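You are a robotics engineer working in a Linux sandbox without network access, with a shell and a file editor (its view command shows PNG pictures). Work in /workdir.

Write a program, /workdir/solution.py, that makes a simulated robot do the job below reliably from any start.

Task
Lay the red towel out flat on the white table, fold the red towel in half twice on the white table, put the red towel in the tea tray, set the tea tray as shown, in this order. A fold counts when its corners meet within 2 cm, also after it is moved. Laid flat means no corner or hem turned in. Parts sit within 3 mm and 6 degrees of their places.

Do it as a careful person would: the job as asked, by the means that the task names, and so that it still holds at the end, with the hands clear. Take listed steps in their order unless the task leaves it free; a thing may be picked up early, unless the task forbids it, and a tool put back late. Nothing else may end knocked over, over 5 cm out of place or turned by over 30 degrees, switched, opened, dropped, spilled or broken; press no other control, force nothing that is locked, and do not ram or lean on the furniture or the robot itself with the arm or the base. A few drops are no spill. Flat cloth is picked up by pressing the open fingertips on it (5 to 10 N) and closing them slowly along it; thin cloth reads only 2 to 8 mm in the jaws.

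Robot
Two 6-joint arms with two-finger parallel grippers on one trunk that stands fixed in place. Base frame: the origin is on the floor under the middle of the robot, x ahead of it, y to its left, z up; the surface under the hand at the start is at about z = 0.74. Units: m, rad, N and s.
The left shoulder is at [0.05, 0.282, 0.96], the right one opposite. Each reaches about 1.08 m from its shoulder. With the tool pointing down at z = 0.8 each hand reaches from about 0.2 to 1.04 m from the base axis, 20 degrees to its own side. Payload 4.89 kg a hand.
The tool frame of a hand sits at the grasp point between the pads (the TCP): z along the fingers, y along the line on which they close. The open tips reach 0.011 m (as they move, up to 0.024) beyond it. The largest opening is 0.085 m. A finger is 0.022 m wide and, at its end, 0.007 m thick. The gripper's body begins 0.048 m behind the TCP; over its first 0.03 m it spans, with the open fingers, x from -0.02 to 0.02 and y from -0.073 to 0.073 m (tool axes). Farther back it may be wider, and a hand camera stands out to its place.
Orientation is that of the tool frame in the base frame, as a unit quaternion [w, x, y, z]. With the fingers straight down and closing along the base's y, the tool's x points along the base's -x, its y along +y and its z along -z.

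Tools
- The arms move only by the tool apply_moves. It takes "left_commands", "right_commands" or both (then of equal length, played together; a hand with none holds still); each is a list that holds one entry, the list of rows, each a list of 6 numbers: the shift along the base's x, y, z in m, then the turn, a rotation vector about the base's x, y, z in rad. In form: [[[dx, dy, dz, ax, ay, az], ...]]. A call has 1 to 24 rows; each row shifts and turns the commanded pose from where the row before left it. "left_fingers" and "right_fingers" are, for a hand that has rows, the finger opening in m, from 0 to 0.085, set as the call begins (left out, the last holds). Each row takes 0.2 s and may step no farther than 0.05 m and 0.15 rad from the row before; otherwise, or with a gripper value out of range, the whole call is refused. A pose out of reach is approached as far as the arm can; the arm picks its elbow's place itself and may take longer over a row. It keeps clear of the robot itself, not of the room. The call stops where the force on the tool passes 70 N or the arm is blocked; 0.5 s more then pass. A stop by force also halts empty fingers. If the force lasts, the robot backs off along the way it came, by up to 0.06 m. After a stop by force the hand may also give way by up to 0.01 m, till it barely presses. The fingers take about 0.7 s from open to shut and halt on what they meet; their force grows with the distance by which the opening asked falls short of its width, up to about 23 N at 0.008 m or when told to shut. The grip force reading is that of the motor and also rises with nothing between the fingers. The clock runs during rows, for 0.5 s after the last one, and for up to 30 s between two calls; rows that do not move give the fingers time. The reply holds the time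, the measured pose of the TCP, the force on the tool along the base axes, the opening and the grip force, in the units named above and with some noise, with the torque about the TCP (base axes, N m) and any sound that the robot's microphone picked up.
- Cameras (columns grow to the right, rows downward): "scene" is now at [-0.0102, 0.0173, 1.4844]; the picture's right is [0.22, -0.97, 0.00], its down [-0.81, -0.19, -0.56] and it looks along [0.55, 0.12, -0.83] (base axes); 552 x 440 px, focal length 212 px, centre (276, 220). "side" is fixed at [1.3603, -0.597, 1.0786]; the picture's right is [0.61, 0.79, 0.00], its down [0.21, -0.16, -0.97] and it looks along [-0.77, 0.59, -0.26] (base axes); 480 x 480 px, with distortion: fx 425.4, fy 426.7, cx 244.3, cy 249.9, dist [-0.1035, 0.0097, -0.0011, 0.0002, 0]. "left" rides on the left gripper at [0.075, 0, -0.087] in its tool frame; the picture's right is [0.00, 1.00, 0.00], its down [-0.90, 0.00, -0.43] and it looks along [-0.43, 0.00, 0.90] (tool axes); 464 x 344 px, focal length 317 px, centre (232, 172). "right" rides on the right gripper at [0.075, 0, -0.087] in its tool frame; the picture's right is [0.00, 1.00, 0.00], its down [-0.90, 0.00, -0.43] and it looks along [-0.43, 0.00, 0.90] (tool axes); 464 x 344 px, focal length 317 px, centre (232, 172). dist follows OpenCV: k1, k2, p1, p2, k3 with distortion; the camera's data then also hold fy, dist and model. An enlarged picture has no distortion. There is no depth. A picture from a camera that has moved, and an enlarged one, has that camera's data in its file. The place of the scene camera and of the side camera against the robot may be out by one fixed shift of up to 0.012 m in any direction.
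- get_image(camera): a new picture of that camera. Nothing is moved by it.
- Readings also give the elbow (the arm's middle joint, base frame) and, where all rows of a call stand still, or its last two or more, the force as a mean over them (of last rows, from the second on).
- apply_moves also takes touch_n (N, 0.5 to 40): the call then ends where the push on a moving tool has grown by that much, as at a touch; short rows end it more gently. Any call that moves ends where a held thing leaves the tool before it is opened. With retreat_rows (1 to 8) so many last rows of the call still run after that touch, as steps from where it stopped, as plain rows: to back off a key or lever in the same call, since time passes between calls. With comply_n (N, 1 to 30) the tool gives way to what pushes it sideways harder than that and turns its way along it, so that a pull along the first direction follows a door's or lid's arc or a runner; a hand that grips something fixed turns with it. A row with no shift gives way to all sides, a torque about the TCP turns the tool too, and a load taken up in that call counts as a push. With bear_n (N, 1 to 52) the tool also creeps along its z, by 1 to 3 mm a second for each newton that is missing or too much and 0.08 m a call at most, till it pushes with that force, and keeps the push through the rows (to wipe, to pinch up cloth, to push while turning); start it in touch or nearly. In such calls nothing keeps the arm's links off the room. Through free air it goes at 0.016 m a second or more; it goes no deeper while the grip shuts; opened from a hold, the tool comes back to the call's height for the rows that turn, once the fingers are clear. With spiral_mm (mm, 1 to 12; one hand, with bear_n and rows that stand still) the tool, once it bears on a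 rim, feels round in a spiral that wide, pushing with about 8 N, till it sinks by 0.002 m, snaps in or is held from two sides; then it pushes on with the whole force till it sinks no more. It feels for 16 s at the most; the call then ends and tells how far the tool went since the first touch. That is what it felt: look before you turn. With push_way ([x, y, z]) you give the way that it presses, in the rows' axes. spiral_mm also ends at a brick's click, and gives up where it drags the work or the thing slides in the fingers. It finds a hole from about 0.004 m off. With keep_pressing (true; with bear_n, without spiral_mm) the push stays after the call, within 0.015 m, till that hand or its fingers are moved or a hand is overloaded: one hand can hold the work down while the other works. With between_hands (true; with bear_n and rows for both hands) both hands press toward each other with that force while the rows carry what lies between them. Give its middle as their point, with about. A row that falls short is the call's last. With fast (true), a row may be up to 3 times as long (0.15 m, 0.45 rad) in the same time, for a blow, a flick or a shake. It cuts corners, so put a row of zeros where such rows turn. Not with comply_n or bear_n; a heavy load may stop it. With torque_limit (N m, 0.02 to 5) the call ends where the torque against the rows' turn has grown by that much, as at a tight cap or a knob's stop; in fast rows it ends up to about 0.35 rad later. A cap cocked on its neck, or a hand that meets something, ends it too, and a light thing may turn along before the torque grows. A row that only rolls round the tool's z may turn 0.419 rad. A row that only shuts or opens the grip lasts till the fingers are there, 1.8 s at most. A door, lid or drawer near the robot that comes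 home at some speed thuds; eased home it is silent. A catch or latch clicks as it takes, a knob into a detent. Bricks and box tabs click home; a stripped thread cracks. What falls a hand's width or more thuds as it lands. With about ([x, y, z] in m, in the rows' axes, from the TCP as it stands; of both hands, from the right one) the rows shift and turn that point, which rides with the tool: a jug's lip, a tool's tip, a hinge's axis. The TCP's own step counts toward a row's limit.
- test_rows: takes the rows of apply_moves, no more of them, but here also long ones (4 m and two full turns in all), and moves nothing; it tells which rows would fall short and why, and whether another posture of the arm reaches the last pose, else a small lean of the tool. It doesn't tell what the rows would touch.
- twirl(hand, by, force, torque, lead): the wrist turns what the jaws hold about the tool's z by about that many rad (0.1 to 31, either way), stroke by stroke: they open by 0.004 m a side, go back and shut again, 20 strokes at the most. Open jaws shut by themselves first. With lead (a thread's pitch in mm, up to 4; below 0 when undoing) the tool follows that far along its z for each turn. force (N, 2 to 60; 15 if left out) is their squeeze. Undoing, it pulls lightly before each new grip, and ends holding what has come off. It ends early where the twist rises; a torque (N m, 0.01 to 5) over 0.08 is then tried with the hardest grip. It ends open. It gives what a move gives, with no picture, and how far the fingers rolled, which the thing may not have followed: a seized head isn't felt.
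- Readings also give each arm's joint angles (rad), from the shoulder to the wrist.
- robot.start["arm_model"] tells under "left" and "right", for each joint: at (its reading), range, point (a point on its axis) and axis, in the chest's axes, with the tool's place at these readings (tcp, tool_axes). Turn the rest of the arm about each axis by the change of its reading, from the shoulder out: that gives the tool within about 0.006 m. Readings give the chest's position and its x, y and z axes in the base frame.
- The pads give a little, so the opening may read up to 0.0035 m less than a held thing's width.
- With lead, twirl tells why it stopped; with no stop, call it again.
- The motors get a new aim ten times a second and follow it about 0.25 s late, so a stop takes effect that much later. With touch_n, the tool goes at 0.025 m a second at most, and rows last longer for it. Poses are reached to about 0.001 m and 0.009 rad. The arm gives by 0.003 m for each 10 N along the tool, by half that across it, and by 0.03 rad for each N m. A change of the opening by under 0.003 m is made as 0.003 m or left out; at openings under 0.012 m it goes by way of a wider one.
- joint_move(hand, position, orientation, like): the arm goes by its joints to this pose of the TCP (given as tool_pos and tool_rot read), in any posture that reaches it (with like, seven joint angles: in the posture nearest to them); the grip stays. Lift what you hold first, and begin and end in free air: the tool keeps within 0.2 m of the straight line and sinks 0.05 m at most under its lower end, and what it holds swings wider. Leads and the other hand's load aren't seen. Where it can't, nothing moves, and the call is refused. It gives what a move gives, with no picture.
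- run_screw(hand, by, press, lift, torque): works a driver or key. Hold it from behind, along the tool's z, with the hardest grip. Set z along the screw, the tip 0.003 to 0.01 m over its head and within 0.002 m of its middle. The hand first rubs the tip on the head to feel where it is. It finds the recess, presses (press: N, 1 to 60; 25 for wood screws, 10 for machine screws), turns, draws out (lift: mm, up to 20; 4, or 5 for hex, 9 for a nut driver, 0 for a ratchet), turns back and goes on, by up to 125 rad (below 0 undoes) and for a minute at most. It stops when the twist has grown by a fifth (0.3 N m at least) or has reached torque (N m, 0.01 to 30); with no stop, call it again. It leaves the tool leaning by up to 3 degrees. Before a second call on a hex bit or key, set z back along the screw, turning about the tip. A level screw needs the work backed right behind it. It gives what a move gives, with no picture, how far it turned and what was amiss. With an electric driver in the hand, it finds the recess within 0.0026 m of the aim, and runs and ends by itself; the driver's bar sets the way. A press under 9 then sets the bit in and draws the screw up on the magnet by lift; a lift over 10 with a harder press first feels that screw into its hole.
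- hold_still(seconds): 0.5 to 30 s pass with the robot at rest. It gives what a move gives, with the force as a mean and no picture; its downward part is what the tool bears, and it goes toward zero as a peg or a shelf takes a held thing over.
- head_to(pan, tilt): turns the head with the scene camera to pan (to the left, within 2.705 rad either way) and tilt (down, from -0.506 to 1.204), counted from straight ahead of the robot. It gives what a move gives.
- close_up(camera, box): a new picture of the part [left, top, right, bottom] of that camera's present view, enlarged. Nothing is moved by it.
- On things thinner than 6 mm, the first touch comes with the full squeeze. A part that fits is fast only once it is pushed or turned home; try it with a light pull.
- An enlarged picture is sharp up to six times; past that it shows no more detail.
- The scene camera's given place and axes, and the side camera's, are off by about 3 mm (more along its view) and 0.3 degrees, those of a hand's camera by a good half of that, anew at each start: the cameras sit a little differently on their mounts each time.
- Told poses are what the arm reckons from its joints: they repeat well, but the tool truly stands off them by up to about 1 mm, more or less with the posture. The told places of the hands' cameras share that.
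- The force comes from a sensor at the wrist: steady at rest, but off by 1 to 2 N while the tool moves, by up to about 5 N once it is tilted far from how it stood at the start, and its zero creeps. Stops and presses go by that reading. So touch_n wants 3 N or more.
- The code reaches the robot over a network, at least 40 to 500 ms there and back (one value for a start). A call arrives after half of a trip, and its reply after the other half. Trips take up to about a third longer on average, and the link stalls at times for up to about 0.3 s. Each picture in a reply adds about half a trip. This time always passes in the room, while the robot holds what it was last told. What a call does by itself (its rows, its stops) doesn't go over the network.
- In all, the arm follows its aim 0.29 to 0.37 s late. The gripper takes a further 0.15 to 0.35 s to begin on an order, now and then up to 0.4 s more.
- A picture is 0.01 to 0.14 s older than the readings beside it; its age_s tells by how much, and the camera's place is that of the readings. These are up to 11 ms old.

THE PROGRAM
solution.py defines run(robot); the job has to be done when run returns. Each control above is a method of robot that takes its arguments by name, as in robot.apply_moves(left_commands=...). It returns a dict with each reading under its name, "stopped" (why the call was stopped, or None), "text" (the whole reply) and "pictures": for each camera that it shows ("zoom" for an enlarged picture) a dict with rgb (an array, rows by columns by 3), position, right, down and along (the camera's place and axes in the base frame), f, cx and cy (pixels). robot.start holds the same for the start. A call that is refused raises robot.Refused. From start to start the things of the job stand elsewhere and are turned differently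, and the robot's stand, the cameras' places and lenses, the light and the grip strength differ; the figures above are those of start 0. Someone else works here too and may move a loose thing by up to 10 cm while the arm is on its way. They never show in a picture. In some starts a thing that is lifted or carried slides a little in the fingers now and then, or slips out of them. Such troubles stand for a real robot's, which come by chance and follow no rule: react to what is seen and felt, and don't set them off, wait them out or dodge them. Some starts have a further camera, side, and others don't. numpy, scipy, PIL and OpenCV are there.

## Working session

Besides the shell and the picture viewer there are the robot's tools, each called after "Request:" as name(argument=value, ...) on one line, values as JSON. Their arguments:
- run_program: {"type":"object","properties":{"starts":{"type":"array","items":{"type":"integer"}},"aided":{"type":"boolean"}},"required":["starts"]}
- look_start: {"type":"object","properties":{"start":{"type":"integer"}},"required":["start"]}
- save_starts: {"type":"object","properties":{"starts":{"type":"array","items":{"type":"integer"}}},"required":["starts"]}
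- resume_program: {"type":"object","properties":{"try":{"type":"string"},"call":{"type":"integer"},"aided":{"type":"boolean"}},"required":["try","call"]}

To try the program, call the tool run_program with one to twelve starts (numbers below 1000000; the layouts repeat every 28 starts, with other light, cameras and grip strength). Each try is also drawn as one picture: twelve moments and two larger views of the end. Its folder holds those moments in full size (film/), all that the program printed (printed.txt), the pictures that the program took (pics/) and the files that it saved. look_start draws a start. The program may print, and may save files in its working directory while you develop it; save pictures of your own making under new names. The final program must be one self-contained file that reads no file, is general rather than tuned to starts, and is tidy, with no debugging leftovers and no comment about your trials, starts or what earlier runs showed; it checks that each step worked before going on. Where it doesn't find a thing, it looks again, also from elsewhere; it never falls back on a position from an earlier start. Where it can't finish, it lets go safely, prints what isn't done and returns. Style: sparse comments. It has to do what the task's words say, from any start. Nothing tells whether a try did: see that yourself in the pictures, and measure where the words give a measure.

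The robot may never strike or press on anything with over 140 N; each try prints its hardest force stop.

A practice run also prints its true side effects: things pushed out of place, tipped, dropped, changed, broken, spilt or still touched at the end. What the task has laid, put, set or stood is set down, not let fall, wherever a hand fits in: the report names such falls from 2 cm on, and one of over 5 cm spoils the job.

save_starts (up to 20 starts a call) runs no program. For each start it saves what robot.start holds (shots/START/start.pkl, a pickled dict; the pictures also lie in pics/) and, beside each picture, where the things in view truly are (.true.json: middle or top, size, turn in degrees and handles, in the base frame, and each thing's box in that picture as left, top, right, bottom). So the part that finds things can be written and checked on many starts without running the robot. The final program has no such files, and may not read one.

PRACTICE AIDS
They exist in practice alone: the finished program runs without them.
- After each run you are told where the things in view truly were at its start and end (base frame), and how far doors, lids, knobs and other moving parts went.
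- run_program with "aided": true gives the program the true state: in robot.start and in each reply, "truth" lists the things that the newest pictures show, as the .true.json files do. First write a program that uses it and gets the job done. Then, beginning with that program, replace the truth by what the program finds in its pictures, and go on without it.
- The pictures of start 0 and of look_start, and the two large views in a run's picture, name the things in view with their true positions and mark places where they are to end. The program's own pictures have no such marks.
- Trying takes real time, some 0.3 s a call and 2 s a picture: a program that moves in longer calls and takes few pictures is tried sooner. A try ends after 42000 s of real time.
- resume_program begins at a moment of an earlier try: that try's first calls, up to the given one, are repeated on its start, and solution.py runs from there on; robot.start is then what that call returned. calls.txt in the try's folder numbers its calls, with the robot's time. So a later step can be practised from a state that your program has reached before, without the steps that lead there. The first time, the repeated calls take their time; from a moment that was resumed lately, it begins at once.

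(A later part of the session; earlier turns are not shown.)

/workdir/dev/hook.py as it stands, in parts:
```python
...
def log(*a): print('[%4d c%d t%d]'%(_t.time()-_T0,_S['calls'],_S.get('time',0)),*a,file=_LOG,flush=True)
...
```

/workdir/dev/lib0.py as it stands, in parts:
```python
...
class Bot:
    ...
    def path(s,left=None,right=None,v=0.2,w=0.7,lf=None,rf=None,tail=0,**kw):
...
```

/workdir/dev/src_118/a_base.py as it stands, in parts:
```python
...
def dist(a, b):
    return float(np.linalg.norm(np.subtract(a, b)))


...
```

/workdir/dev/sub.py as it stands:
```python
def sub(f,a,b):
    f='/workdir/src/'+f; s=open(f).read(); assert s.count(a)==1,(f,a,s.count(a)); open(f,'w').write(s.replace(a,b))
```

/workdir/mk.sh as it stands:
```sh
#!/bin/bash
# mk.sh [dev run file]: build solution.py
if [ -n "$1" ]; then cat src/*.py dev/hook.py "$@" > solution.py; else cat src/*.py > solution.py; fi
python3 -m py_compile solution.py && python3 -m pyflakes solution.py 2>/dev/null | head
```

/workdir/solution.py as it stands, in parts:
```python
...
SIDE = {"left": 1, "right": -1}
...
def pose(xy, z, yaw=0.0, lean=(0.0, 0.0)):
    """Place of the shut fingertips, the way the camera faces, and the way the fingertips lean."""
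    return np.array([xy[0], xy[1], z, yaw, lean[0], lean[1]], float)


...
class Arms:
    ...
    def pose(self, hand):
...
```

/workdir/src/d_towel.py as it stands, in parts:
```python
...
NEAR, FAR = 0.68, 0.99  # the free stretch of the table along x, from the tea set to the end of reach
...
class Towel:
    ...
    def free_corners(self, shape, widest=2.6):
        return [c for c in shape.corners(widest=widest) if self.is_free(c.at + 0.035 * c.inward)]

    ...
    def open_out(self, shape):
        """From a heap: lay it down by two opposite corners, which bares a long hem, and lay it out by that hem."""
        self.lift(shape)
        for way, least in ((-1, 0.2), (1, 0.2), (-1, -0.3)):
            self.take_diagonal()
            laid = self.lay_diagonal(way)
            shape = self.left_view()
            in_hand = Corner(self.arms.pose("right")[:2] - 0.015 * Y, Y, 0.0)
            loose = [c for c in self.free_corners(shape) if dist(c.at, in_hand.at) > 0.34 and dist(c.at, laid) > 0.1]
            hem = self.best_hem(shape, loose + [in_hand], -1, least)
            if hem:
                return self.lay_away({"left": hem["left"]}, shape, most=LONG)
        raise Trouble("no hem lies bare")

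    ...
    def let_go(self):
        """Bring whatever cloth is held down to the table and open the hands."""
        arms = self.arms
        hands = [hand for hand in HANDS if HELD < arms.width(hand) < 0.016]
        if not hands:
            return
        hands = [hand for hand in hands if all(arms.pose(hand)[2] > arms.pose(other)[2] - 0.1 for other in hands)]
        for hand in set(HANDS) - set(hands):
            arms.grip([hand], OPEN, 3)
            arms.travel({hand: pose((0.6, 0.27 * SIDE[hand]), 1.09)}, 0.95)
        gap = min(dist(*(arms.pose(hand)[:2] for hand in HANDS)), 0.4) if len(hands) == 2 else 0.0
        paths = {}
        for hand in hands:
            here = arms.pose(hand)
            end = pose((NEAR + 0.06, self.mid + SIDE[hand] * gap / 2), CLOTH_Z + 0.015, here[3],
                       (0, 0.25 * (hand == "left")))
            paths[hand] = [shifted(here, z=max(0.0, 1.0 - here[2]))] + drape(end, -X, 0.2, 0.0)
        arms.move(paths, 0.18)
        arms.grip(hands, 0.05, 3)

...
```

```bash
cd /workdir; python3 - <<'E'
import re,glob,ast,numpy as np
rows=[]
for f in sorted(glob.glob('runs/1[01][0-9]_*/log.txt')):
    L=open(f).read().split('\n')
    for i,l in enumerate(L[:-1]):
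        if '< left_view' in l and '< best_hem' in L[i+1] and 'TRUE' in l and ' a0 ' in L[i+1]:
            c=np.array(ast.literal_eval(re.search(r'TRUE (\[\[.*?\]\])',l).group(1)))
            m=re.search(r'l:C\(([-\d.]+),([-\d.]+) in([-\d.]+) a(\d+) s(-?\d).*r:C\(([-\d.]+),([-\d.]+)',L[i+1]).groups(); m=list(map(float,m))
            a=np.array(m[:2]); r=np.array(m[5:7]); k=np.linalg.norm(c[:,:2]-r,axis=1).argmin(); j=3-k
            way=r-a; ang=(np.arctan2(way[1],way[0])-(m[2]-m[4]*np.pi/4)+np.pi)%(2*np.pi)-np.pi
            rows.append((f[5:17],int(np.linalg.norm(c[j,:2]-a)*1000),int(m[3]),int(np.degrees(ang)),int(np.linalg.norm(way)*1000)))
print(len(rows))
for r in sorted(rows,key=lambda r:r[1])[-16:]: print(r)
ok=np.array([r[1:] for r in rows if r[1]<15]); print(np.percentile(ok,[0,5,50,95,100],axis=0))
E
```

```text
79
('111_start199', 5, 90, 0, 444)
('112_start199', 5, 95, 6, 419)
('112_start207', 5, 145, -17, 391)
('113_start240', 5, 89, -5, 404)
('101_start199', 6, 92, 1, 430)
('112_start213', 11, 116, -5, 401)
('113_start248', 12, 120, 15, 413)
('108_start103', 18, 120, 11, 403)
('104_start231', 22, 142, -11, 432)
('104_start231', 24, 128, -13, 429)
('113_start245', 29, 115, -17, 411)
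('104_start231', 60, 86, -22, 463)
('104_start236', 96, 101, 25, 427)
('104_start232', 158, 109, -2, 398)
('112_start213', 187, 119, -89, 463)
('112_start220', 192, 126, -16, 476)
[[  0.    86.   -26.   375.  ]
 [  1.    87.    -5.   403.45]
 [  2.    91.     2.   433.  ]
 [  5.   102.65   8.   447.55]
 [ 12.   145.    21.   458.  ]]
```

```bash
cd /workdir; python3 - <<'E'
import sys; sys.path.insert(0,'dev')
from sub import sub
sub('d_towel.py','for way, least in ((-1, 0.2), (1, 0.2), (-1, -0.3)):','for way, least, widest in ((-1, 0.2, 1.87), (1, 0.2, 1.87), (-1, -0.3, 2.6)):')
sub('d_towel.py','''            loose = [c for c in self.free_corners(shape) if dist(c.at, in_hand.at) > 0.34 and dist(c.at, laid) > 0.1]
''','''            loose = [c for c in self.free_corners(shape, widest)
                     if dist(c.at, in_hand.at) > 0.34 and dist(c.at, laid) > 0.1]
''')
E
cat dev/cl3.py | head -60; cat dev/cl4.sh; cat src/f_tea.py
```

```text
import sys,inspect
sys.path.insert(0,'/workdir/dev')
import cl2
exec(open('/workdir/dev/mock.py').read().split("if __name__")[0])
EDGE=float(sys.argv[1])
class M(Mock):
    def __init__(s,*a): super().__init__(*a); s.q={h:None for h in s.p}; s.rep={}; s.W=cl2.world(EDGE)
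    def sph(s,h,p,R):
        q,ok=cl2.K[h].ik(p,R,s.q[h]); s.q[h]=q; _,_,P,A=cl2.K[h].fk(q)
        out=unit(P[4]-P[5]); S=[]
        for t in np.linspace(0,1,8): S.append((P[3]+t*(P[4]-P[3]),0.05,'fore'))
        for t in np.linspace(-0.02,0.13,5): S.append((P[4]-t*out,0.052,'w1'))
        for t in np.linspace(-0.2,1,4): S.append((P[5]+t*(p-0.242*R[:,2]-P[5]),0.05,'w2'))
        for t in np.linspace(0.09,0.26,5): S.append((p-t*R[:,2],0.048,'w3'))
        S.append((p+R@[0.075,0,-0.087],0.03,'cam'))
        for y in(-0.05,0.05): S.append((p+R@[0,y,-0.05],0.028,'grip'))
        return S,ok
    def apply_moves(s,**a):
        fn=[f.function+':%d'%f.lineno for f in inspect.stack() if f.filename.endswith('solution.py') and f.function not in('call','_c','_c1','_cap','play','move','w','carry','travel','shift','grip','feel','<module>')]; fn=(fn+['top'])[0]
        P={h:(s.p[h].copy(),s.R[h]) for h in s.p}; rep=s.rep.setdefault(fn,{})
        def note(k,d,*n):
            if d<rep.get(k,(80,))[0]/1000: rep[k]=(int(d*1000),*n)
        for i in range(max(len(a.get(h+'_commands',[[]])[0]) for h in P)):
            S={}
            for h in P:
                if h+'_commands' in a: r=a[h+'_commands'][0][i]; P[h]=(P[h][0]+r[:3],Rot.from_rotvec(r[3:])*P[h][1])
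                S[h],ok=s.sph(h,P[h][0],P[h][1].as_matrix())
                if not ok: note('IK',0,h,s.q[h].round(1))
                for k,W in zip(('leaf','tea'),s.W): note(k,*min((np.linalg.norm(W-c,axis=1).min()-rad,h,n) for c,rad,n in S[h]))
                note('trunk',*min((np.hypot(*c[:2])-0.15-rad,h,n) for c,rad,n in S[h][4:]))
            note('arms',*min((np.linalg.norm(c-d)-r-q,n,m) for c,r,n in S['left'] for d,q,m in S['right']))
        return super().apply_moves(**a)
os.makedirs('/tmp/mock',exist_ok=True); os.chdir('/tmp/mock')
g=runpy.run_path('/workdir/solution.py'); globals().update(g); G=Towel.take_diagonal.__globals__
m=M(); t=Folder(Arms(m)); t.edge=EDGE; t.mid=t.edge+LONG/2+0.022
exec(sys.argv[2])
for k,v in m.rep.items():
    if v: print(k,v)
for e in -0.281 -0.331; do echo edge $e; python3 dev/cl3.py $e "
import itertools
offs=itertools.cycle([(-0.09,0.07,-0.555),(0.08,0.07,-0.555),(-0.09,-0.06,-0.555)])
G['lowest_tip']=lambda v,at: np.array([*at,HOIST])+next(offs)
t.holding=lambda h:None
ws=itertools.cycle([0,0,0.003])
t.arms.width=lambda h:next(ws)
t.arms.look=lambda h:None
t.arms.move({'left':PARKED,'right':pose((0.8,t.mid),1.14)})
t.take_lowest('right','left'); t.hand_over('right','left'); t.take_lowest('left','right'); t.lay_diagonal(-1)
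t.arms.travel({'left': pose((0.77, t.mid + 0.14), 1.07, -np.pi / 2, (0.1, 0.08))},0.9)
t.take_lowest('right','left');  t.lay_diagonal(1)
" 2>&1 | cut -c1-220; done


# ---------------------------------------------------------------- seeing the tea set

TRAY, TRAY_FLOOR, TRAY_TOP = 0.29, TABLE_Z + 0.004, TABLE_Z + 0.024
# circle: height and radius of its plainest edge; hold: the fingertips' height on it; seated: its foot's z in place
Kind = namedtuple("Kind", "name circle radius tall hold seated")
Thing = namedtuple("Thing", "kind at")
Lying = namedtuple("Lying", "kind at angle")  # its middle, and the bearing from there to its open end
HOLDER = Kind("glass holder", (0.028, 0.0227), 0.024, 0.03, 0.010, TRAY_FLOOR)
GLASS = Kind("tea glass", (0.079, 0.024), 0.025, 0.08, 0.05, TRAY_FLOOR + 0.005)
SHAKER = Kind("sugar shaker", (0.047, 0.025), 0.028, 0.064, 0.019, TRAY_FLOOR)
FALLEN = Kind("fallen part", None, 0.045, 0.05, 0.008, None)
RING = Kind("ring", (0.008, 0.027), 0.029, 0.01, None, TRAY_FLOOR)
WIDE_RING = RING._replace(circle=(0.008, 0.031))
COUNT = {HOLDER: 3, GLASS: 3, SHAKER: 1}
RINGS = np.array([[-0.105, 0.101], [-0.04, 0.101], [0.025, 0.101], [0.099, 0.101]])  # from the tray's middle
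TOWEL_BAY = np.array([0.0, -0.043])


def stencil(size, grid):
    """Offsets from the middle cell of a patch of the grid."""
    reach = int(size / grid.step)
    return np.moveaxis(np.mgrid[-reach:reach + 1, -reach:reach + 1], 0, -1) * grid.step


def likeness(views, kind, grid, base):
    """For each cell, how well the edges in the views run along the circle of a thing standing there."""
    height, radius = kind.circle
    points = grid.points(base + height)
    edges, count = 0.0, 0.0
    for view in views:
        image = np.sqrt(view.sample(view.rgb, points) + 20)
        gx, gy = (ndimage.gaussian_filter(image, (0.8, 0.8, 0), order=o) for o in ((1, 0, 0), (0, 1, 0)))
        sees = ndimage.binary_erosion(view.sees(points), iterations=3)
        edges = edges + sees * ((gx + 1j * gy) ** 2).sum(2) / ((gx ** 2 + gy ** 2).sum(2) + 0.015)
        count = count + sees
    offsets = stencil(radius + 0.004, grid) @ [1, 1j]
    ring = np.exp(-((abs(offsets) - radius) / grid.step) ** 2)
    kernel = ring / ring.sum() * np.exp(-2j * np.angle(offsets))
    return signal.fftconvolve(edges / np.maximum(count, min(2, len(views))), kernel, "same").real


def peak(score, grid):
    """The place and the value of a score's summit."""
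    top = np.array(np.unravel_index(score.argmax(), score.shape))
    low = np.maximum(top - 3, 0)
    patch = score[low[0]:top[0] + 4, low[1]:top[1] + 4]
    return grid.place(low + ndimage.center_of_mass(np.maximum(patch - score.max() + 0.15, 0))), float(score.max())


def golden(r, g, b):
    return (g - b > 0.28 * (r + 20)) & (g > 0.6 * r)


def amber(r, g, b):
    return (g - b > 0.12 * (r + 20)) & (g > 0.6 * r)


def silver(r, g, b):
    return np.maximum(abs(r - g), abs(g - b)) < 0.12 * (r + 20)


def teal(r, g, b):
    return np.minimum(g, b) > 1.3 * r + 6


def crimson(r, g, b):
    return (r > 1.4 * np.maximum(g, b) + 8) & (g < 1.3 * b + 10)


def pale_blue(r, g, b):
    return (np.minimum(g, b) > 1.02 * r + 1) & (g < 1.3 * r)


def share(views, grid, z, colour):
    """For each cell, the share of the views that see it in a colour."""
    points = grid.points(z)
    sees = [view.sees(points) for view in views]
    hits = [seen & colour(*np.moveaxis(view.sample(view.rgb, points), 2, 0)) for view, seen in zip(views, sees)]
    return (np.sum(hits, 0) / np.maximum(np.sum(sees, 0), 1)).astype(np.float32)


def beyond_tray(offsets, angle):
    """How far outside the tray's rim places lie, given from its middle."""
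    return abs(offsets @ turn(z=angle)[:2, :2]).max(-1) - TRAY / 2


def find_tray(views, grid):
    """The middle of the golden square and the bearing of one of its sides."""
    gold = share(views, grid, TRAY_TOP - 0.003, golden)

    def fit(angle):
        out = beyond_tray(stencil(0.75 * TRAY, grid), angle)
        band = -np.sign(out) * (abs(out) < 0.008)
        return *peak(signal.fftconvolve(gold, 2 * band / abs(band).sum(), "same"), grid), angle

    angle = max(map(fit, np.linspace(-0.8, 0.8, 33)), key=lambda f: f[1])[2]
    middle, score, angle = max(map(fit, angle + np.linspace(-0.04, 0.04, 9)), key=lambda f: f[1])
    if score < 0.25:
        raise Trouble("the tray is not in sight")
    return middle, angle


def find_things(views, grid, middle, angle):
    cells = grid.points(0)[..., :2]
    on_tray = beyond_tray(cells - middle, angle) < 0
    scores = {kind: np.where(on_tray, likeness(views, kind, grid, kind.seated), likeness(views, kind, grid, TABLE_Z))
              for kind in (GLASS, SHAKER, HOLDER)}
    scores[SHAKER] += np.minimum(cv2.blur(share(views, grid, TABLE_Z + 0.03, teal), (61, 61)), 0.05) * 6 - 0.25
    scores[HOLDER] -= 0.5 * cv2.blur(share(views, grid, TABLE_Z + 0.03, golden), (31, 31))
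    things = []
    for kind, score in scores.items():
        for _ in range(COUNT[kind]):
            for other in things:
                score[np.linalg.norm(cells - other.at, axis=2) < 0.04] = 0
            if score.max() > 0.52:
                things.append(Thing(kind, peak(score, grid)[0]))
    return things


def rim_bearing(views, band, angle):
    """Which way a lying holder opens: its wall ends soon after its band on that side."""
    arc, along = np.mgrid[-0.9:0.9:9j, 0.004:0.016:9j]
    wall = np.stack([along, HOLDER.radius * np.sin(arc), HOLDER.radius * (1 + np.cos(arc))], -1)

    def unevenness(way):
        return sum(view.sample(view.rgb, wall @ turn(z=-way) + [*band, TABLE_Z]).std(1).mean() for view in views)

    return max(angle, angle + np.pi, key=unevenness)


def find_lying(views, grid, kind, angles):
    """A glass or a holder on its side, found by its coloured band, if there is one."""
    colours, height = ((crimson, pale_blue, golden), 0.035) if kind is GLASS else ((amber, silver, silver), 0.046)
    band, body, rim = (share(views, grid, TABLE_Z + height, colour) for colour in colours)
    inner = ndimage.binary_erosion(np.ones_like(band), iterations=int(0.04 / grid.step))

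    def fit(angle):
        along, across = np.moveaxis(stencil(0.06, grid) @ turn(z=angle)[:2, :2], 2, 0)

        def mean(image, middle, half):
            part = (abs(across) < 0.014) & (abs(along + middle) < half)
            return np.maximum(signal.fftconvolve(image, part / part.sum(), "same"), 0)

        if kind is GLASS:
            score = np.cbrt(mean(band, 0, 0.003) * mean(body, -0.026, 0.018) * mean(body, 0.015, 0.007))
            score *= 0.8 + 0.2 * mean(rim, 0.029, 0.003)
        else:
            score = mean(band, 0, 0.0019) * (mean(body, -0.011, 0.007) * mean(rim, 0.011, 0.007)) ** 2
        return *peak(score * inner, grid), angle

    at, score, angle = max(map(fit, angles), key=lambda f: f[1])
    if score < (0.4 if kind is GLASS else 0.56):
        return None
    if kind is HOLDER:
        angle = rim_bearing(views, at, angle)
    return Lying(kind, at - (0.012 if kind is GLASS else 0.008) * heading(angle), angle)


# ---------------------------------------------------------------- setting the tray

Job = namedtuple("Job", "kind ring seat")
JOBS = ([Job(HOLDER, k, RING) for k in range(3)] + [Job(GLASS, k, HOLDER) for k in range(3)]
        + [Job(SHAKER, 3, WIDE_RING)])
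OVER_ALL = TABLE_Z + 0.11
ALOFT = pose((0.7, 0.3), 1.4, lean=(0.8, 0))  # the left upper arm upright, out of the right wrist's way


def off_line(point, a, b):
    along = np.clip((point - a) @ (b - a) / max(dist(a, b) ** 2, 1e-9), 0, 1)
    return dist(point, a + along * (b - a))


def clearance(kind, grasp, other):
    """The gap between a neighbour and the hand, open around a part at a grasp."""
    rise = TABLE_Z + other.kind.tall + 0.005 - grasp[2]
    if rise <= 0 or dist(other.at, grasp[:2]) < 0.02:
        return np.inf
    hand = (np.interp(rise, (0.02, 0.045, 0.07), (0.012, 0.018, 0.022)),
            np.interp(rise, (0.02, 0.045, 0.07), (0.018, 0.036, 0.046)) + kind.radius)
    beyond = abs((other.at - grasp[:2]) @ turn(z=grasp[3])[:2, :2]) - hand
    return np.linalg.norm(np.maximum(beyond, 0)) - other.kind.radius


class TeaSet:
    """The right hand's work at the tray."""

    def __init__(self, arms, edge):
        self.arms, self.edge = arms, edge
        self.middle = self.angle = None
        self.things, self.fallen = [], None
        self.bias = np.zeros(2)  # of the hand camera, at yaw 0
        self.done = []

    def on_tray(self, offset, angle=None):
        return self.middle + turn(z=self.angle if angle is None else angle)[:2, :2] @ offset

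    def floor(self, at):
        return TRAY_FLOOR if beyond_tray(at - self.middle, self.angle) < 0 else TABLE_Z

    def contains(self, places):
        return self.middle is not None and beyond_tray(places - self.middle, self.angle).max() < 0

    def in_place(self, job):
        """Whether the last survey shows the part at its ring; a glass hides its holder."""
        return any(dist(t.at, self.on_tray(RINGS[job.ring])) < 0.012 for t in self.things
                   if t.kind == job.kind or (t.kind, job.kind) == (GLASS, HOLDER))

    def lacks(self, kind, things):
        hidden = sum(job.seat == kind for job in self.done)
        return sum(t.kind == kind for t in things) + hidden < COUNT[kind]

    def survey(self, aside=0.0):
        """Find the tray and the parts in views along the parts' row and over the tray."""
        arms, views = self.arms, []
        arms.travel({"left": ALOFT}, 0.9, fingers=OPEN)
        row = [(x + aside, 0.45, 0.99 + abs(aside)) for x in np.linspace(0.66, 0.3, 5)]
        for x, y, z in row + [(x, 0.3, 1.03) for x in ((0.38, 0.56, 0.7) if aside else (0.38,))]:
            arms.travel({"right": pose((x, self.edge + y), z, -1.35, (0, 0.12))}, 0.95, fingers=OPEN, rest=1)
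            views.append(arms.look("right"))
        coarse = Grid((0.15, self.edge - 0.05), (0.85, self.edge + 0.58), 0.002)
        self.middle, angle = find_tray(views, coarse)
        grid = Grid((0.2, self.edge), (0.8, self.edge + 0.58), 0.001)
        angles = wrap(angle + np.arange(4) * np.pi / 2)
        if self.angle is None:
            rings = ndimage.maximum_filter(likeness(views, RING, grid, TRAY_FLOOR), 21)
            self.angle = max(angles, key=lambda a: grid.at(rings, [self.on_tray(r, a) for r in RINGS[:3]]).sum())
        self.angle = min(angles, key=lambda a: abs(wrap(a - self.angle)))
        self.things, self.fallen = find_things(views, grid, self.middle, self.angle), None
        for kind in (GLASS, HOLDER):
            lying = find_lying(views, coarse, kind, np.arange(-np.pi, np.pi, 0.1))
            standing = [t for t in self.things if lying and dist(t.at, lying.at) > 0.45 * kind.tall]
            if lying and self.lacks(kind, standing):
                self.things, self.fallen = standing, lying
                break
        self.done = [job for job in self.done if self.in_place(job)]

    def take_stock(self):
        """Survey, and again from elsewhere while something is missing."""
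        for aside in (0.0, 0.045, -0.02):
            try:
                self.survey(aside)
            except Trouble as trouble:
                print("Looking again:", trouble)
                continue
            if (self.fallen and aside) or not any(self.lacks(kind, self.things) for kind in COUNT):
                return
        if self.middle is None:
            raise Trouble("the tray is not in sight")

    def camera_error(self, yaw):
        return turn(z=yaw)[:2, :2] @ self.bias

    def sight(self, kind, at, base, yaw):
        """The exact middle of a thing that is under the hand."""
        grid = Grid(at - 0.06, at + 0.06, 0.001)
        views = [self.arms.look("right")]
        score = likeness(views, kind, grid, base)
        if kind is SHAKER:
            # Its body, seen past the lid, makes a second circle.
            score -= 3 * cv2.blur(share(views, grid, base + kind.circle[0], teal), (33, 33))
        found, score = peak(score * (np.linalg.norm(grid.points(0)[..., :2] - at, axis=2) < 0.024), grid)
        if score < 0.42:
            raise Trouble(f"the {kind.name} is not where it was")
        return found - self.camera_error(yaw)

    def pinpoint(self, kind, at, base, yaw):
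        for _ in range(2):
            self.arms.travel({"right": pose(at, max(OVER_ALL, base + kind.tall + 0.055), yaw)}, OVER_ALL,
                             fingers=OPEN, rest=2)
            at, before = self.sight(kind, at, base, yaw), at
            if dist(at, before) < 0.012:
                break
        return at

    def calibrate(self):
        """Find the hand camera's error from two opposite looks at one ring."""
        back, front = (self.pinpoint(RING, self.on_tray(RINGS[2]), TRAY_FLOOR, yaw) for yaw in (np.pi, 0.0))
        if dist(back, front) > 0.016:
            raise Trouble("two looks at a ring disagree")
        self.bias += (front - back) / 2

    def obstacles(self):
        if not self.fallen:
            return self.things
        kind, at, angle = self.fallen
        return self.things + [Thing(FALLEN._replace(radius=kind.radius), at + part * kind.tall * heading(angle))
                              for part in (-0.3, 0.0, 0.3)]

    def rim_gap(self, kind, grasp):
        """How far outside the tray the fingers around a part keep."""
        tips = np.array([[1, 1], [1, -1], [-1, 1], [-1, -1]]) * (0.011, kind.radius + 0.014)
        return beyond_tray(grasp[:2] + tips @ turn(z=-grasp[3])[:2, :2] - self.middle, self.angle).min()

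    def roomy_yaw(self, kind, at, base):
        """The yaw at which the fingers around a part keep clearest of its neighbours and the tray's rim."""

        def room(yaw):
            grasp = pose(at, base + kind.hold, yaw)
            gaps = [clearance(kind, grasp, other) for other in self.obstacles()]
            if base == TABLE_Z and grasp[2] < TRAY_TOP:
                gaps.append(self.rim_gap(kind, grasp) + 0.006)
            return min([0.012] + gaps) - 0.002 * abs(yaw - 0.2 * (at[0] < 0.3))

        return max(np.arange(-0.6, 2.6, 0.1), key=room)

    def carry_height(self, kind, start, via, goal):
        """The least height of a part's foot on a way between two places."""
        height = TRAY_TOP + 0.02
        for other in self.obstacles():
            gap = min(off_line(other.at, start, via), off_line(other.at, via, goal)) - other.kind.radius
            top = TABLE_Z + other.kind.tall + 0.008
            if dist(other.at, start) > 0.02 and gap < 0.08:
                height = max(height, top + 0.008 if gap < kind.radius + 0.012 else top - kind.hold - 0.01)
        return height

    def holding(self, kind):
        least, most = (0.028, 0.052) if kind is FALLEN else (2 * kind.radius - 0.008, 2 * kind.radius + 0.004)
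        if not least < self.arms.width("right") < most:
            raise Trouble(f"the {kind.name} is not in the fingers")

    def close_on(self, kind, grasp):
        arms = self.arms
        if arms.feel("right", grasp, 5):
            if arms.pose("right")[2] > grasp[2] + 0.012:
                raise Trouble(f"the fingers met something at the {kind.name}")
            arms.shift(["right"], z=0.002)
        arms.grip(["right"], 0.0, 4)
        self.holding(kind)

    def pick(self, part):
        arms, kind, base = self.arms, part.kind, self.floor(part.at)
        if any(dist(part.at, self.on_tray(ring)) < 0.012 for ring in RINGS):
            base = kind.seated
        yaw = self.roomy_yaw(kind, part.at, base)
        at = self.pinpoint(kind, part.at, base, yaw)
        arms.move({"right": pose(at, OVER_ALL - 0.018, yaw)}, 0.15, fingers=2 * kind.radius + 0.014)
        low = pose(at, base + kind.tall + 0.012, yaw)
        if arms.pose("right")[2] > low[2] + 0.005 and arms.feel("right", low, 5):
            raise Trouble(f"the fingers met something over the {kind.name}")
        if dist(self.sight(kind, at, base, yaw), at) > 0.005:
            raise Trouble(f"the {kind.name} has moved")
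        self.close_on(kind, pose(at, base + kind.hold, yaw))
        self.things = [t for t in self.things if t is not part]
        return at

    def set_down(self, kind, at, base, rim, yaw):
        """Lower the held part till it stands; tells whether it got past a rim."""
        arms = self.arms

        def past_rim():
            return arms.pose("right")[2] - kind.hold < rim - 0.005

        arms.move({"right": pose(at, rim + kind.hold + 0.012, yaw)}, 0.1, rest=1)
        self.holding(kind)
        arms.feel("right", pose(at, base + kind.hold - 0.012, yaw), 4, 0.012)
        if rim > base and not past_rim():
            arms.grip(["right"], None, 4, bear_n=8, spiral_mm=4)
        return past_rim()

    def open_hand(self):
        arms = self.arms
        arms.grip(["right"], min(arms.width("right") + 0.011, OPEN), 3)
        arms.move({"right": shifted(arms.pose("right"), z=0.03)}, 0.08)

    def let_go(self):
        """Open the hand, first lowering what it still grips till that stands."""
        arms, here = self.arms, self.arms.pose("right")
        if arms.width("right") > 0.02 and arms.now["right_grasp_force"] > 8:
            arms.feel("right", pose(here, self.floor(here[:2]) + 0.004, here[3], here[4:]), 4)
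        self.open_hand()

    def release(self, kind, at):
        self.open_hand()
        self.things.append(Thing(kind, at))
        return self.things[-1]

    def carry(self, kind, start, goal, yaw):
        """Bring the held part over a place, going round tall things rather than over them."""
        here = self.arms.pose("right")
        vias = [(start + goal) / 2] + [np.array([goal[0], y]) for y in np.linspace(goal[1], start[1], 5)[1:]]
        via = min(vias, key=lambda via: self.carry_height(kind, start, via, goal))
        z = self.carry_height(kind, start, via, goal) + kind.hold
        self.arms.move({"right": [pose(here, z, here[3]), pose(via, z, (here[3] + yaw) / 2), pose(goal, z, yaw)]}, 0.12)
        self.holding(kind)

    def take_fallen(self, lying):
        """Grip a lying part round its middle; tells whether it can be stood up from that grip."""
        arms = self.arms
        pan = arm_span("right", pose(lying.at, OVER_ALL))[1]

        def facing(upward):
            return pan + np.clip(wrap(lying.angle + np.pi * upward - pan), -2.85, 2.85)

        # The camera belongs on the side of the open end, unless the leaflet is in its way.
        upward = lying.at[1] - 0.11 * np.sin(facing(True)) < self.edge + 0.54
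        for z in (OVER_ALL + 0.02, OVER_ALL - 0.015):
            arms.travel({"right": pose(lying.at, z, facing(upward))}, z, fingers=OPEN, rest=2)
            lying = find_lying([arms.look("right")], Grid(lying.at - 0.07, lying.at + 0.07, 0.001), lying.kind,
                               lying.angle + np.linspace(-0.5, 0.5, 21))
            if not lying:
                raise Trouble("the fallen part is not where it was")
        grasp = pose(lying.at - self.camera_error(facing(upward)), TABLE_Z + FALLEN.hold, facing(upward))
        deep = self.rim_gap(HOLDER, grasp) > 0.002
        arms.move({"right": pose(grasp, OVER_ALL - 0.02, grasp[3])}, 0.1, fingers=0.06)
        self.close_on(FALLEN, grasp if deep else pose(grasp, TRAY_TOP - 0.001, grasp[3]))
        return deep and abs(wrap(grasp[3] - lying.angle)) > np.pi / 2

    def stand_up(self):
        """Make room at the fallen part, carry it to the table's edge and stand it there with the hand level."""
        arms, lying = self.arms, self.fallen
        grasp = pose(lying.at, TABLE_Z + FALLEN.hold, lying.angle)
        spot = np.array([max(0.7, self.middle[0] + 0.28), self.edge + 0.065])
        for other in list(self.things):
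            if clearance(HOLDER, grasp, other) < 0.002 or dist(other.at, spot) < 0.15:
                self.set_aside(other.kind, self.pick(other))
        self.fallen = None
        if not self.take_fallen(lying):
            gripped = arms.pose("right")
            self.carry(FALLEN, gripped[:2], spot + 0.1 * Y, np.pi)
            arms.move({"right": pose(spot + 0.1 * Y, gripped[2] + 0.02, np.pi)}, 0.1)
            self.let_go()
            if not self.take_fallen(Lying(lying.kind, spot + 0.1 * Y, lying.angle + np.pi - gripped[3])):
                raise Trouble("the fallen part is held the wrong way round")
        self.carry(FALLEN, arms.pose("right")[:2], spot, -np.pi / 2)
        stand = pose(spot, TABLE_Z + lying.kind.tall / 2, -np.pi / 2, (0, 1.52 if lying.kind is GLASS else 1.38))
        arms.move({"right": [pose(spot, TABLE_Z + 0.07, -np.pi / 2, (0, 0.6)), shifted(stand, z=0.021)]}, 0.1, rest=2)
        self.holding(FALLEN)
        arms.feel("right", shifted(stand, z=-0.016), 3, 0.012)
        arms.grip(["right"], 0.07, 4)
        arms.move({"right": [shifted(stand, -0.07 * Y, 0.005), pose(spot - 0.07 * Y, 0.92, -np.pi / 2, (0, 0.7)),
                             pose(spot, 0.92, -np.pi / 2)]}, 0.12)
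        self.things.append(Thing(lying.kind, spot - 0.014 * Y))

    def set_aside(self, kind, start):
        """Stand the held part on a free patch of the table."""
        spots = [np.array([x, self.edge + 0.42]) for x in np.arange(0.3, 0.7, 0.02)]
        spot = max(spots, key=lambda at: min([0.1, beyond_tray(at - self.middle, self.angle) + 0.04]
                                             + [dist(at, t.at) for t in self.obstacles()]) - 0.01 * dist(at, start))
        yaw = self.roomy_yaw(kind, spot, TABLE_Z)
        self.carry(kind, start, spot, yaw)
        self.set_down(kind, spot, TABLE_Z, TABLE_Z, yaw)
        return self.release(kind, spot)

    def bring(self, job):
        kind, seat = job.kind, self.on_tray(RINGS[job.ring])
        taken = [self.on_tray(RINGS[other.ring]) for other in self.done if other.kind == kind]
        free = [t for t in self.things if t.kind == kind and all(dist(t.at, at) > 0.02 for at in taken)]
        if not free:
            raise Trouble(f"no {kind.name} is in sight")
        part = min(free, key=lambda t: dist(t.at, seat) + 2 * abs(t.at[1] - seat[1]))
        if dist(part.at, seat) < 0.05:
            part = self.set_aside(kind, self.pick(part))
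        yaw = wrap(2 * self.angle) / 2
        seat = self.pinpoint(job.seat, seat, TRAY_FLOOR, yaw)
        for allowed in (0.0018, 0.0025, 0.003):
            self.carry(kind, self.pick(part), seat, yaw)
            if not self.set_down(kind, seat, kind.seated, TRAY_FLOOR + job.seat.tall, yaw):
                self.set_aside(kind, seat)
                raise Trouble(f"the {kind.name} did not go into its place")
            part = self.release(kind, seat)
            miss = self.pinpoint(kind, seat, kind.seated, yaw) - seat
            if np.linalg.norm(miss) < 0.003:
                self.bias[1] += 0.5 * miss @ left_of(heading(yaw))
            if np.linalg.norm(miss) < allowed:
                return
        raise Trouble(f"the {kind.name} is off its place")

    def set_tray(self):
        """Bring the parts that are not in place, till a survey shows them all there."""
        for _ in range(8):
            self.take_stock()
            if len(self.done) == len(JOBS):
                return
            try:
                if not self.bias.any():
                    self.calibrate()
                if self.fallen:
                    self.stand_up()
                for job in JOBS:
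                    if job not in self.done:
                        self.bring(job)
                        self.done.append(job)
            except Trouble as trouble:
                print("Trying again:", trouble)
                self.let_go()
        raise Trouble("these are not in place: " + ", ".join(job.kind.name for job in JOBS if job not in self.done))
```

```bash
cd /workdir; ./mk.sh; for e in -0.281 -0.331; do echo edge $e; for st in "{'left':level('left',(0.8,t.mid+0.04),HOIST,2.5),'right':level('right',(0.75,t.mid+0.04),HOIST-0.52)}" "{'right':level('right',(0.8,t.mid-0.08),HOIST,2.5),'left':level('left',(0.75,t.mid-0.08),HOIST-0.52)}" "{h:level(h,(0.8,t.mid-0.09+0.24*SIDE[h]),HOIST-0.3,np.pi/2,0.2) for h in HANDS}"; do for w in "0.003,0.003" "0.003,0.0" "0.0,0.003"; do echo "-- ${st:0:22} $w"; python3 dev/cl3.py $e "
t.arms.move({'left':PARKED,'right':pose((0.8,t.mid),1.14)})
t.arms.move($st)
m.rep.clear()
t.arms.width=lambda h:dict(zip(HANDS,($w)))[h]
t.let_go()
" 2>&1 | cut -c1-220; done; done; done
```

```text
edge -0.281
-- {'left':level('left',( 0.003,0.003
let_go:787 {'tea': (57, 'left', 'grip')}
let_go:788 {'tea': (57, 'left', 'grip')}
-- {'left':level('left',( 0.003,0.0
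let_go:787 {'tea': (57, 'left', 'grip')}
let_go:788 {'tea': (57, 'left', 'grip')}
-- {'left':level('left',( 0.0,0.003
let_go:787 {'tea': (45, 'right', 'grip')}
let_go:788 {'tea': (45, 'right', 'grip')}
-- {'right':level('right' 0.003,0.003
let_go:787 {'tea': (74, 'right', 'grip')}
let_go:788 {'tea': (74, 'right', 'grip')}
-- {'right':level('right' 0.003,0.0
let_go:787 {'tea': (70, 'left', 'cam')}
let_go:788 {'tea': (70, 'left', 'cam')}
-- {'right':level('right' 0.0,0.003
let_go:787 {'tea': (74, 'right', 'grip')}
let_go:788 {'tea': (74, 'right', 'grip')}
-- {h:level(h,(0.8,t.mid- 0.003,0.003
let_go:787 {'tea': (4, 'left', 'grip'), 'leaf': (56, 'left', 'w1')}
let_go:788 {'leaf': (56, 'left', 'w1'), 'tea': (4, 'left', 'grip')}
-- {h:level(h,(0.8,t.mid- 0.003,0.0
let_go:787 {'tea': (67, 'left', 'grip')}
let_go:788 {'tea': (67, 'left', 'grip')}
-- {h:level(h,(0.8,t.mid- 0.0,0.003
let_go:787 {'tea': (68, 'right', 'grip')}
let_go:788 {'tea': (68, 'right', 'grip')}
edge -0.331
-- {'left':level('left',( 0.003,0.003
let_go:787 {'arms': (65, 'w1', 'grip'), 'tea': (57, 'left', 'grip')}
let_go:788 {'tea': (57, 'left', 'grip')}
-- {'left':level('left',( 0.003,0.0
let_go:787 {'arms': (65, 'w1', 'grip'), 'tea': (57, 'left', 'grip')}
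let_go:788 {'tea': (57, 'left', 'grip')}
-- {'left':level('left',( 0.0,0.003
let_go:787 {'tea': (45, 'right', 'grip')}
let_go:788 {'tea': (45, 'right', 'grip')}
-- {'right':level('right' 0.003,0.003
let_go:787 {'tea': (74, 'right', 'grip')}
let_go:788 {'tea': (74, 'right', 'grip')}
-- {'right':level('right' 0.003,0.0
let_go:787 {'arms': (39, 'w3', 'grip'), 'tea': (70, 'left', 'cam')}
let_go:788 {'tea': (70, 'left', 'cam')}
-- {'right':level('right' 0.0,0.003
let_go:787 {'tea': (74, 'right', 'grip')}
let_go:788 {'tea': (74, 'right', 'grip')}
-- {h:level(h,(0.8,t.mid- 0.003,0.003
let_go:787 {'tea': (4, 'left', 'grip'), 'leaf': (54, 'left', 'w1')}
let_go:788 {'leaf': (54, 'left', 'w1'), 'tea': (4, 'left', 'grip')}
-- {h:level(h,(0.8,t.mid- 0.003,0.0
let_go:787 {'arms': (65, 'w1', 'grip'), 'tea': (67, 'left', 'grip')}
let_go:788 {'tea': (67, 'left', 'grip')}
-- {h:level(h,(0.8,t.mid- 0.0,0.003
let_go:787 {'tea': (68, 'right', 'grip')}
let_go:788 {'tea': (68, 'right', 'grip')}
```

```bash
cd /workdir; python3 - <<'E'
import sys; sys.path.insert(0,'dev')
from sub import sub
sub('d_towel.py','pose((NEAR + 0.06, self.mid + SIDE[hand] * gap / 2)','pose((NEAR + 0.08, self.mid + SIDE[hand] * gap / 2)')
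E
./mk.sh; awk 'length>120' solution.py | wc -l; python3 -m pyflakes solution.py 2>&1 | head; wc -l solution.py; rm -rf dev/src_127; cp -r src dev/src_127; cp solution.py dev/sol_127.py; tail -3 solution.py
```

```text
0
python3.13: No module named pyflakes
1547 solution.py
            arms.move({hand: shifted(arms.pose(hand), z=max(0.0, 1.0 - arms.pose(hand)[2])) for hand in HANDS},
                      fingers=OPEN)
    print("Not done: " + ", ".join(STEPS[len(done):]) if len(done) < len(STEPS) else "Done.")
```

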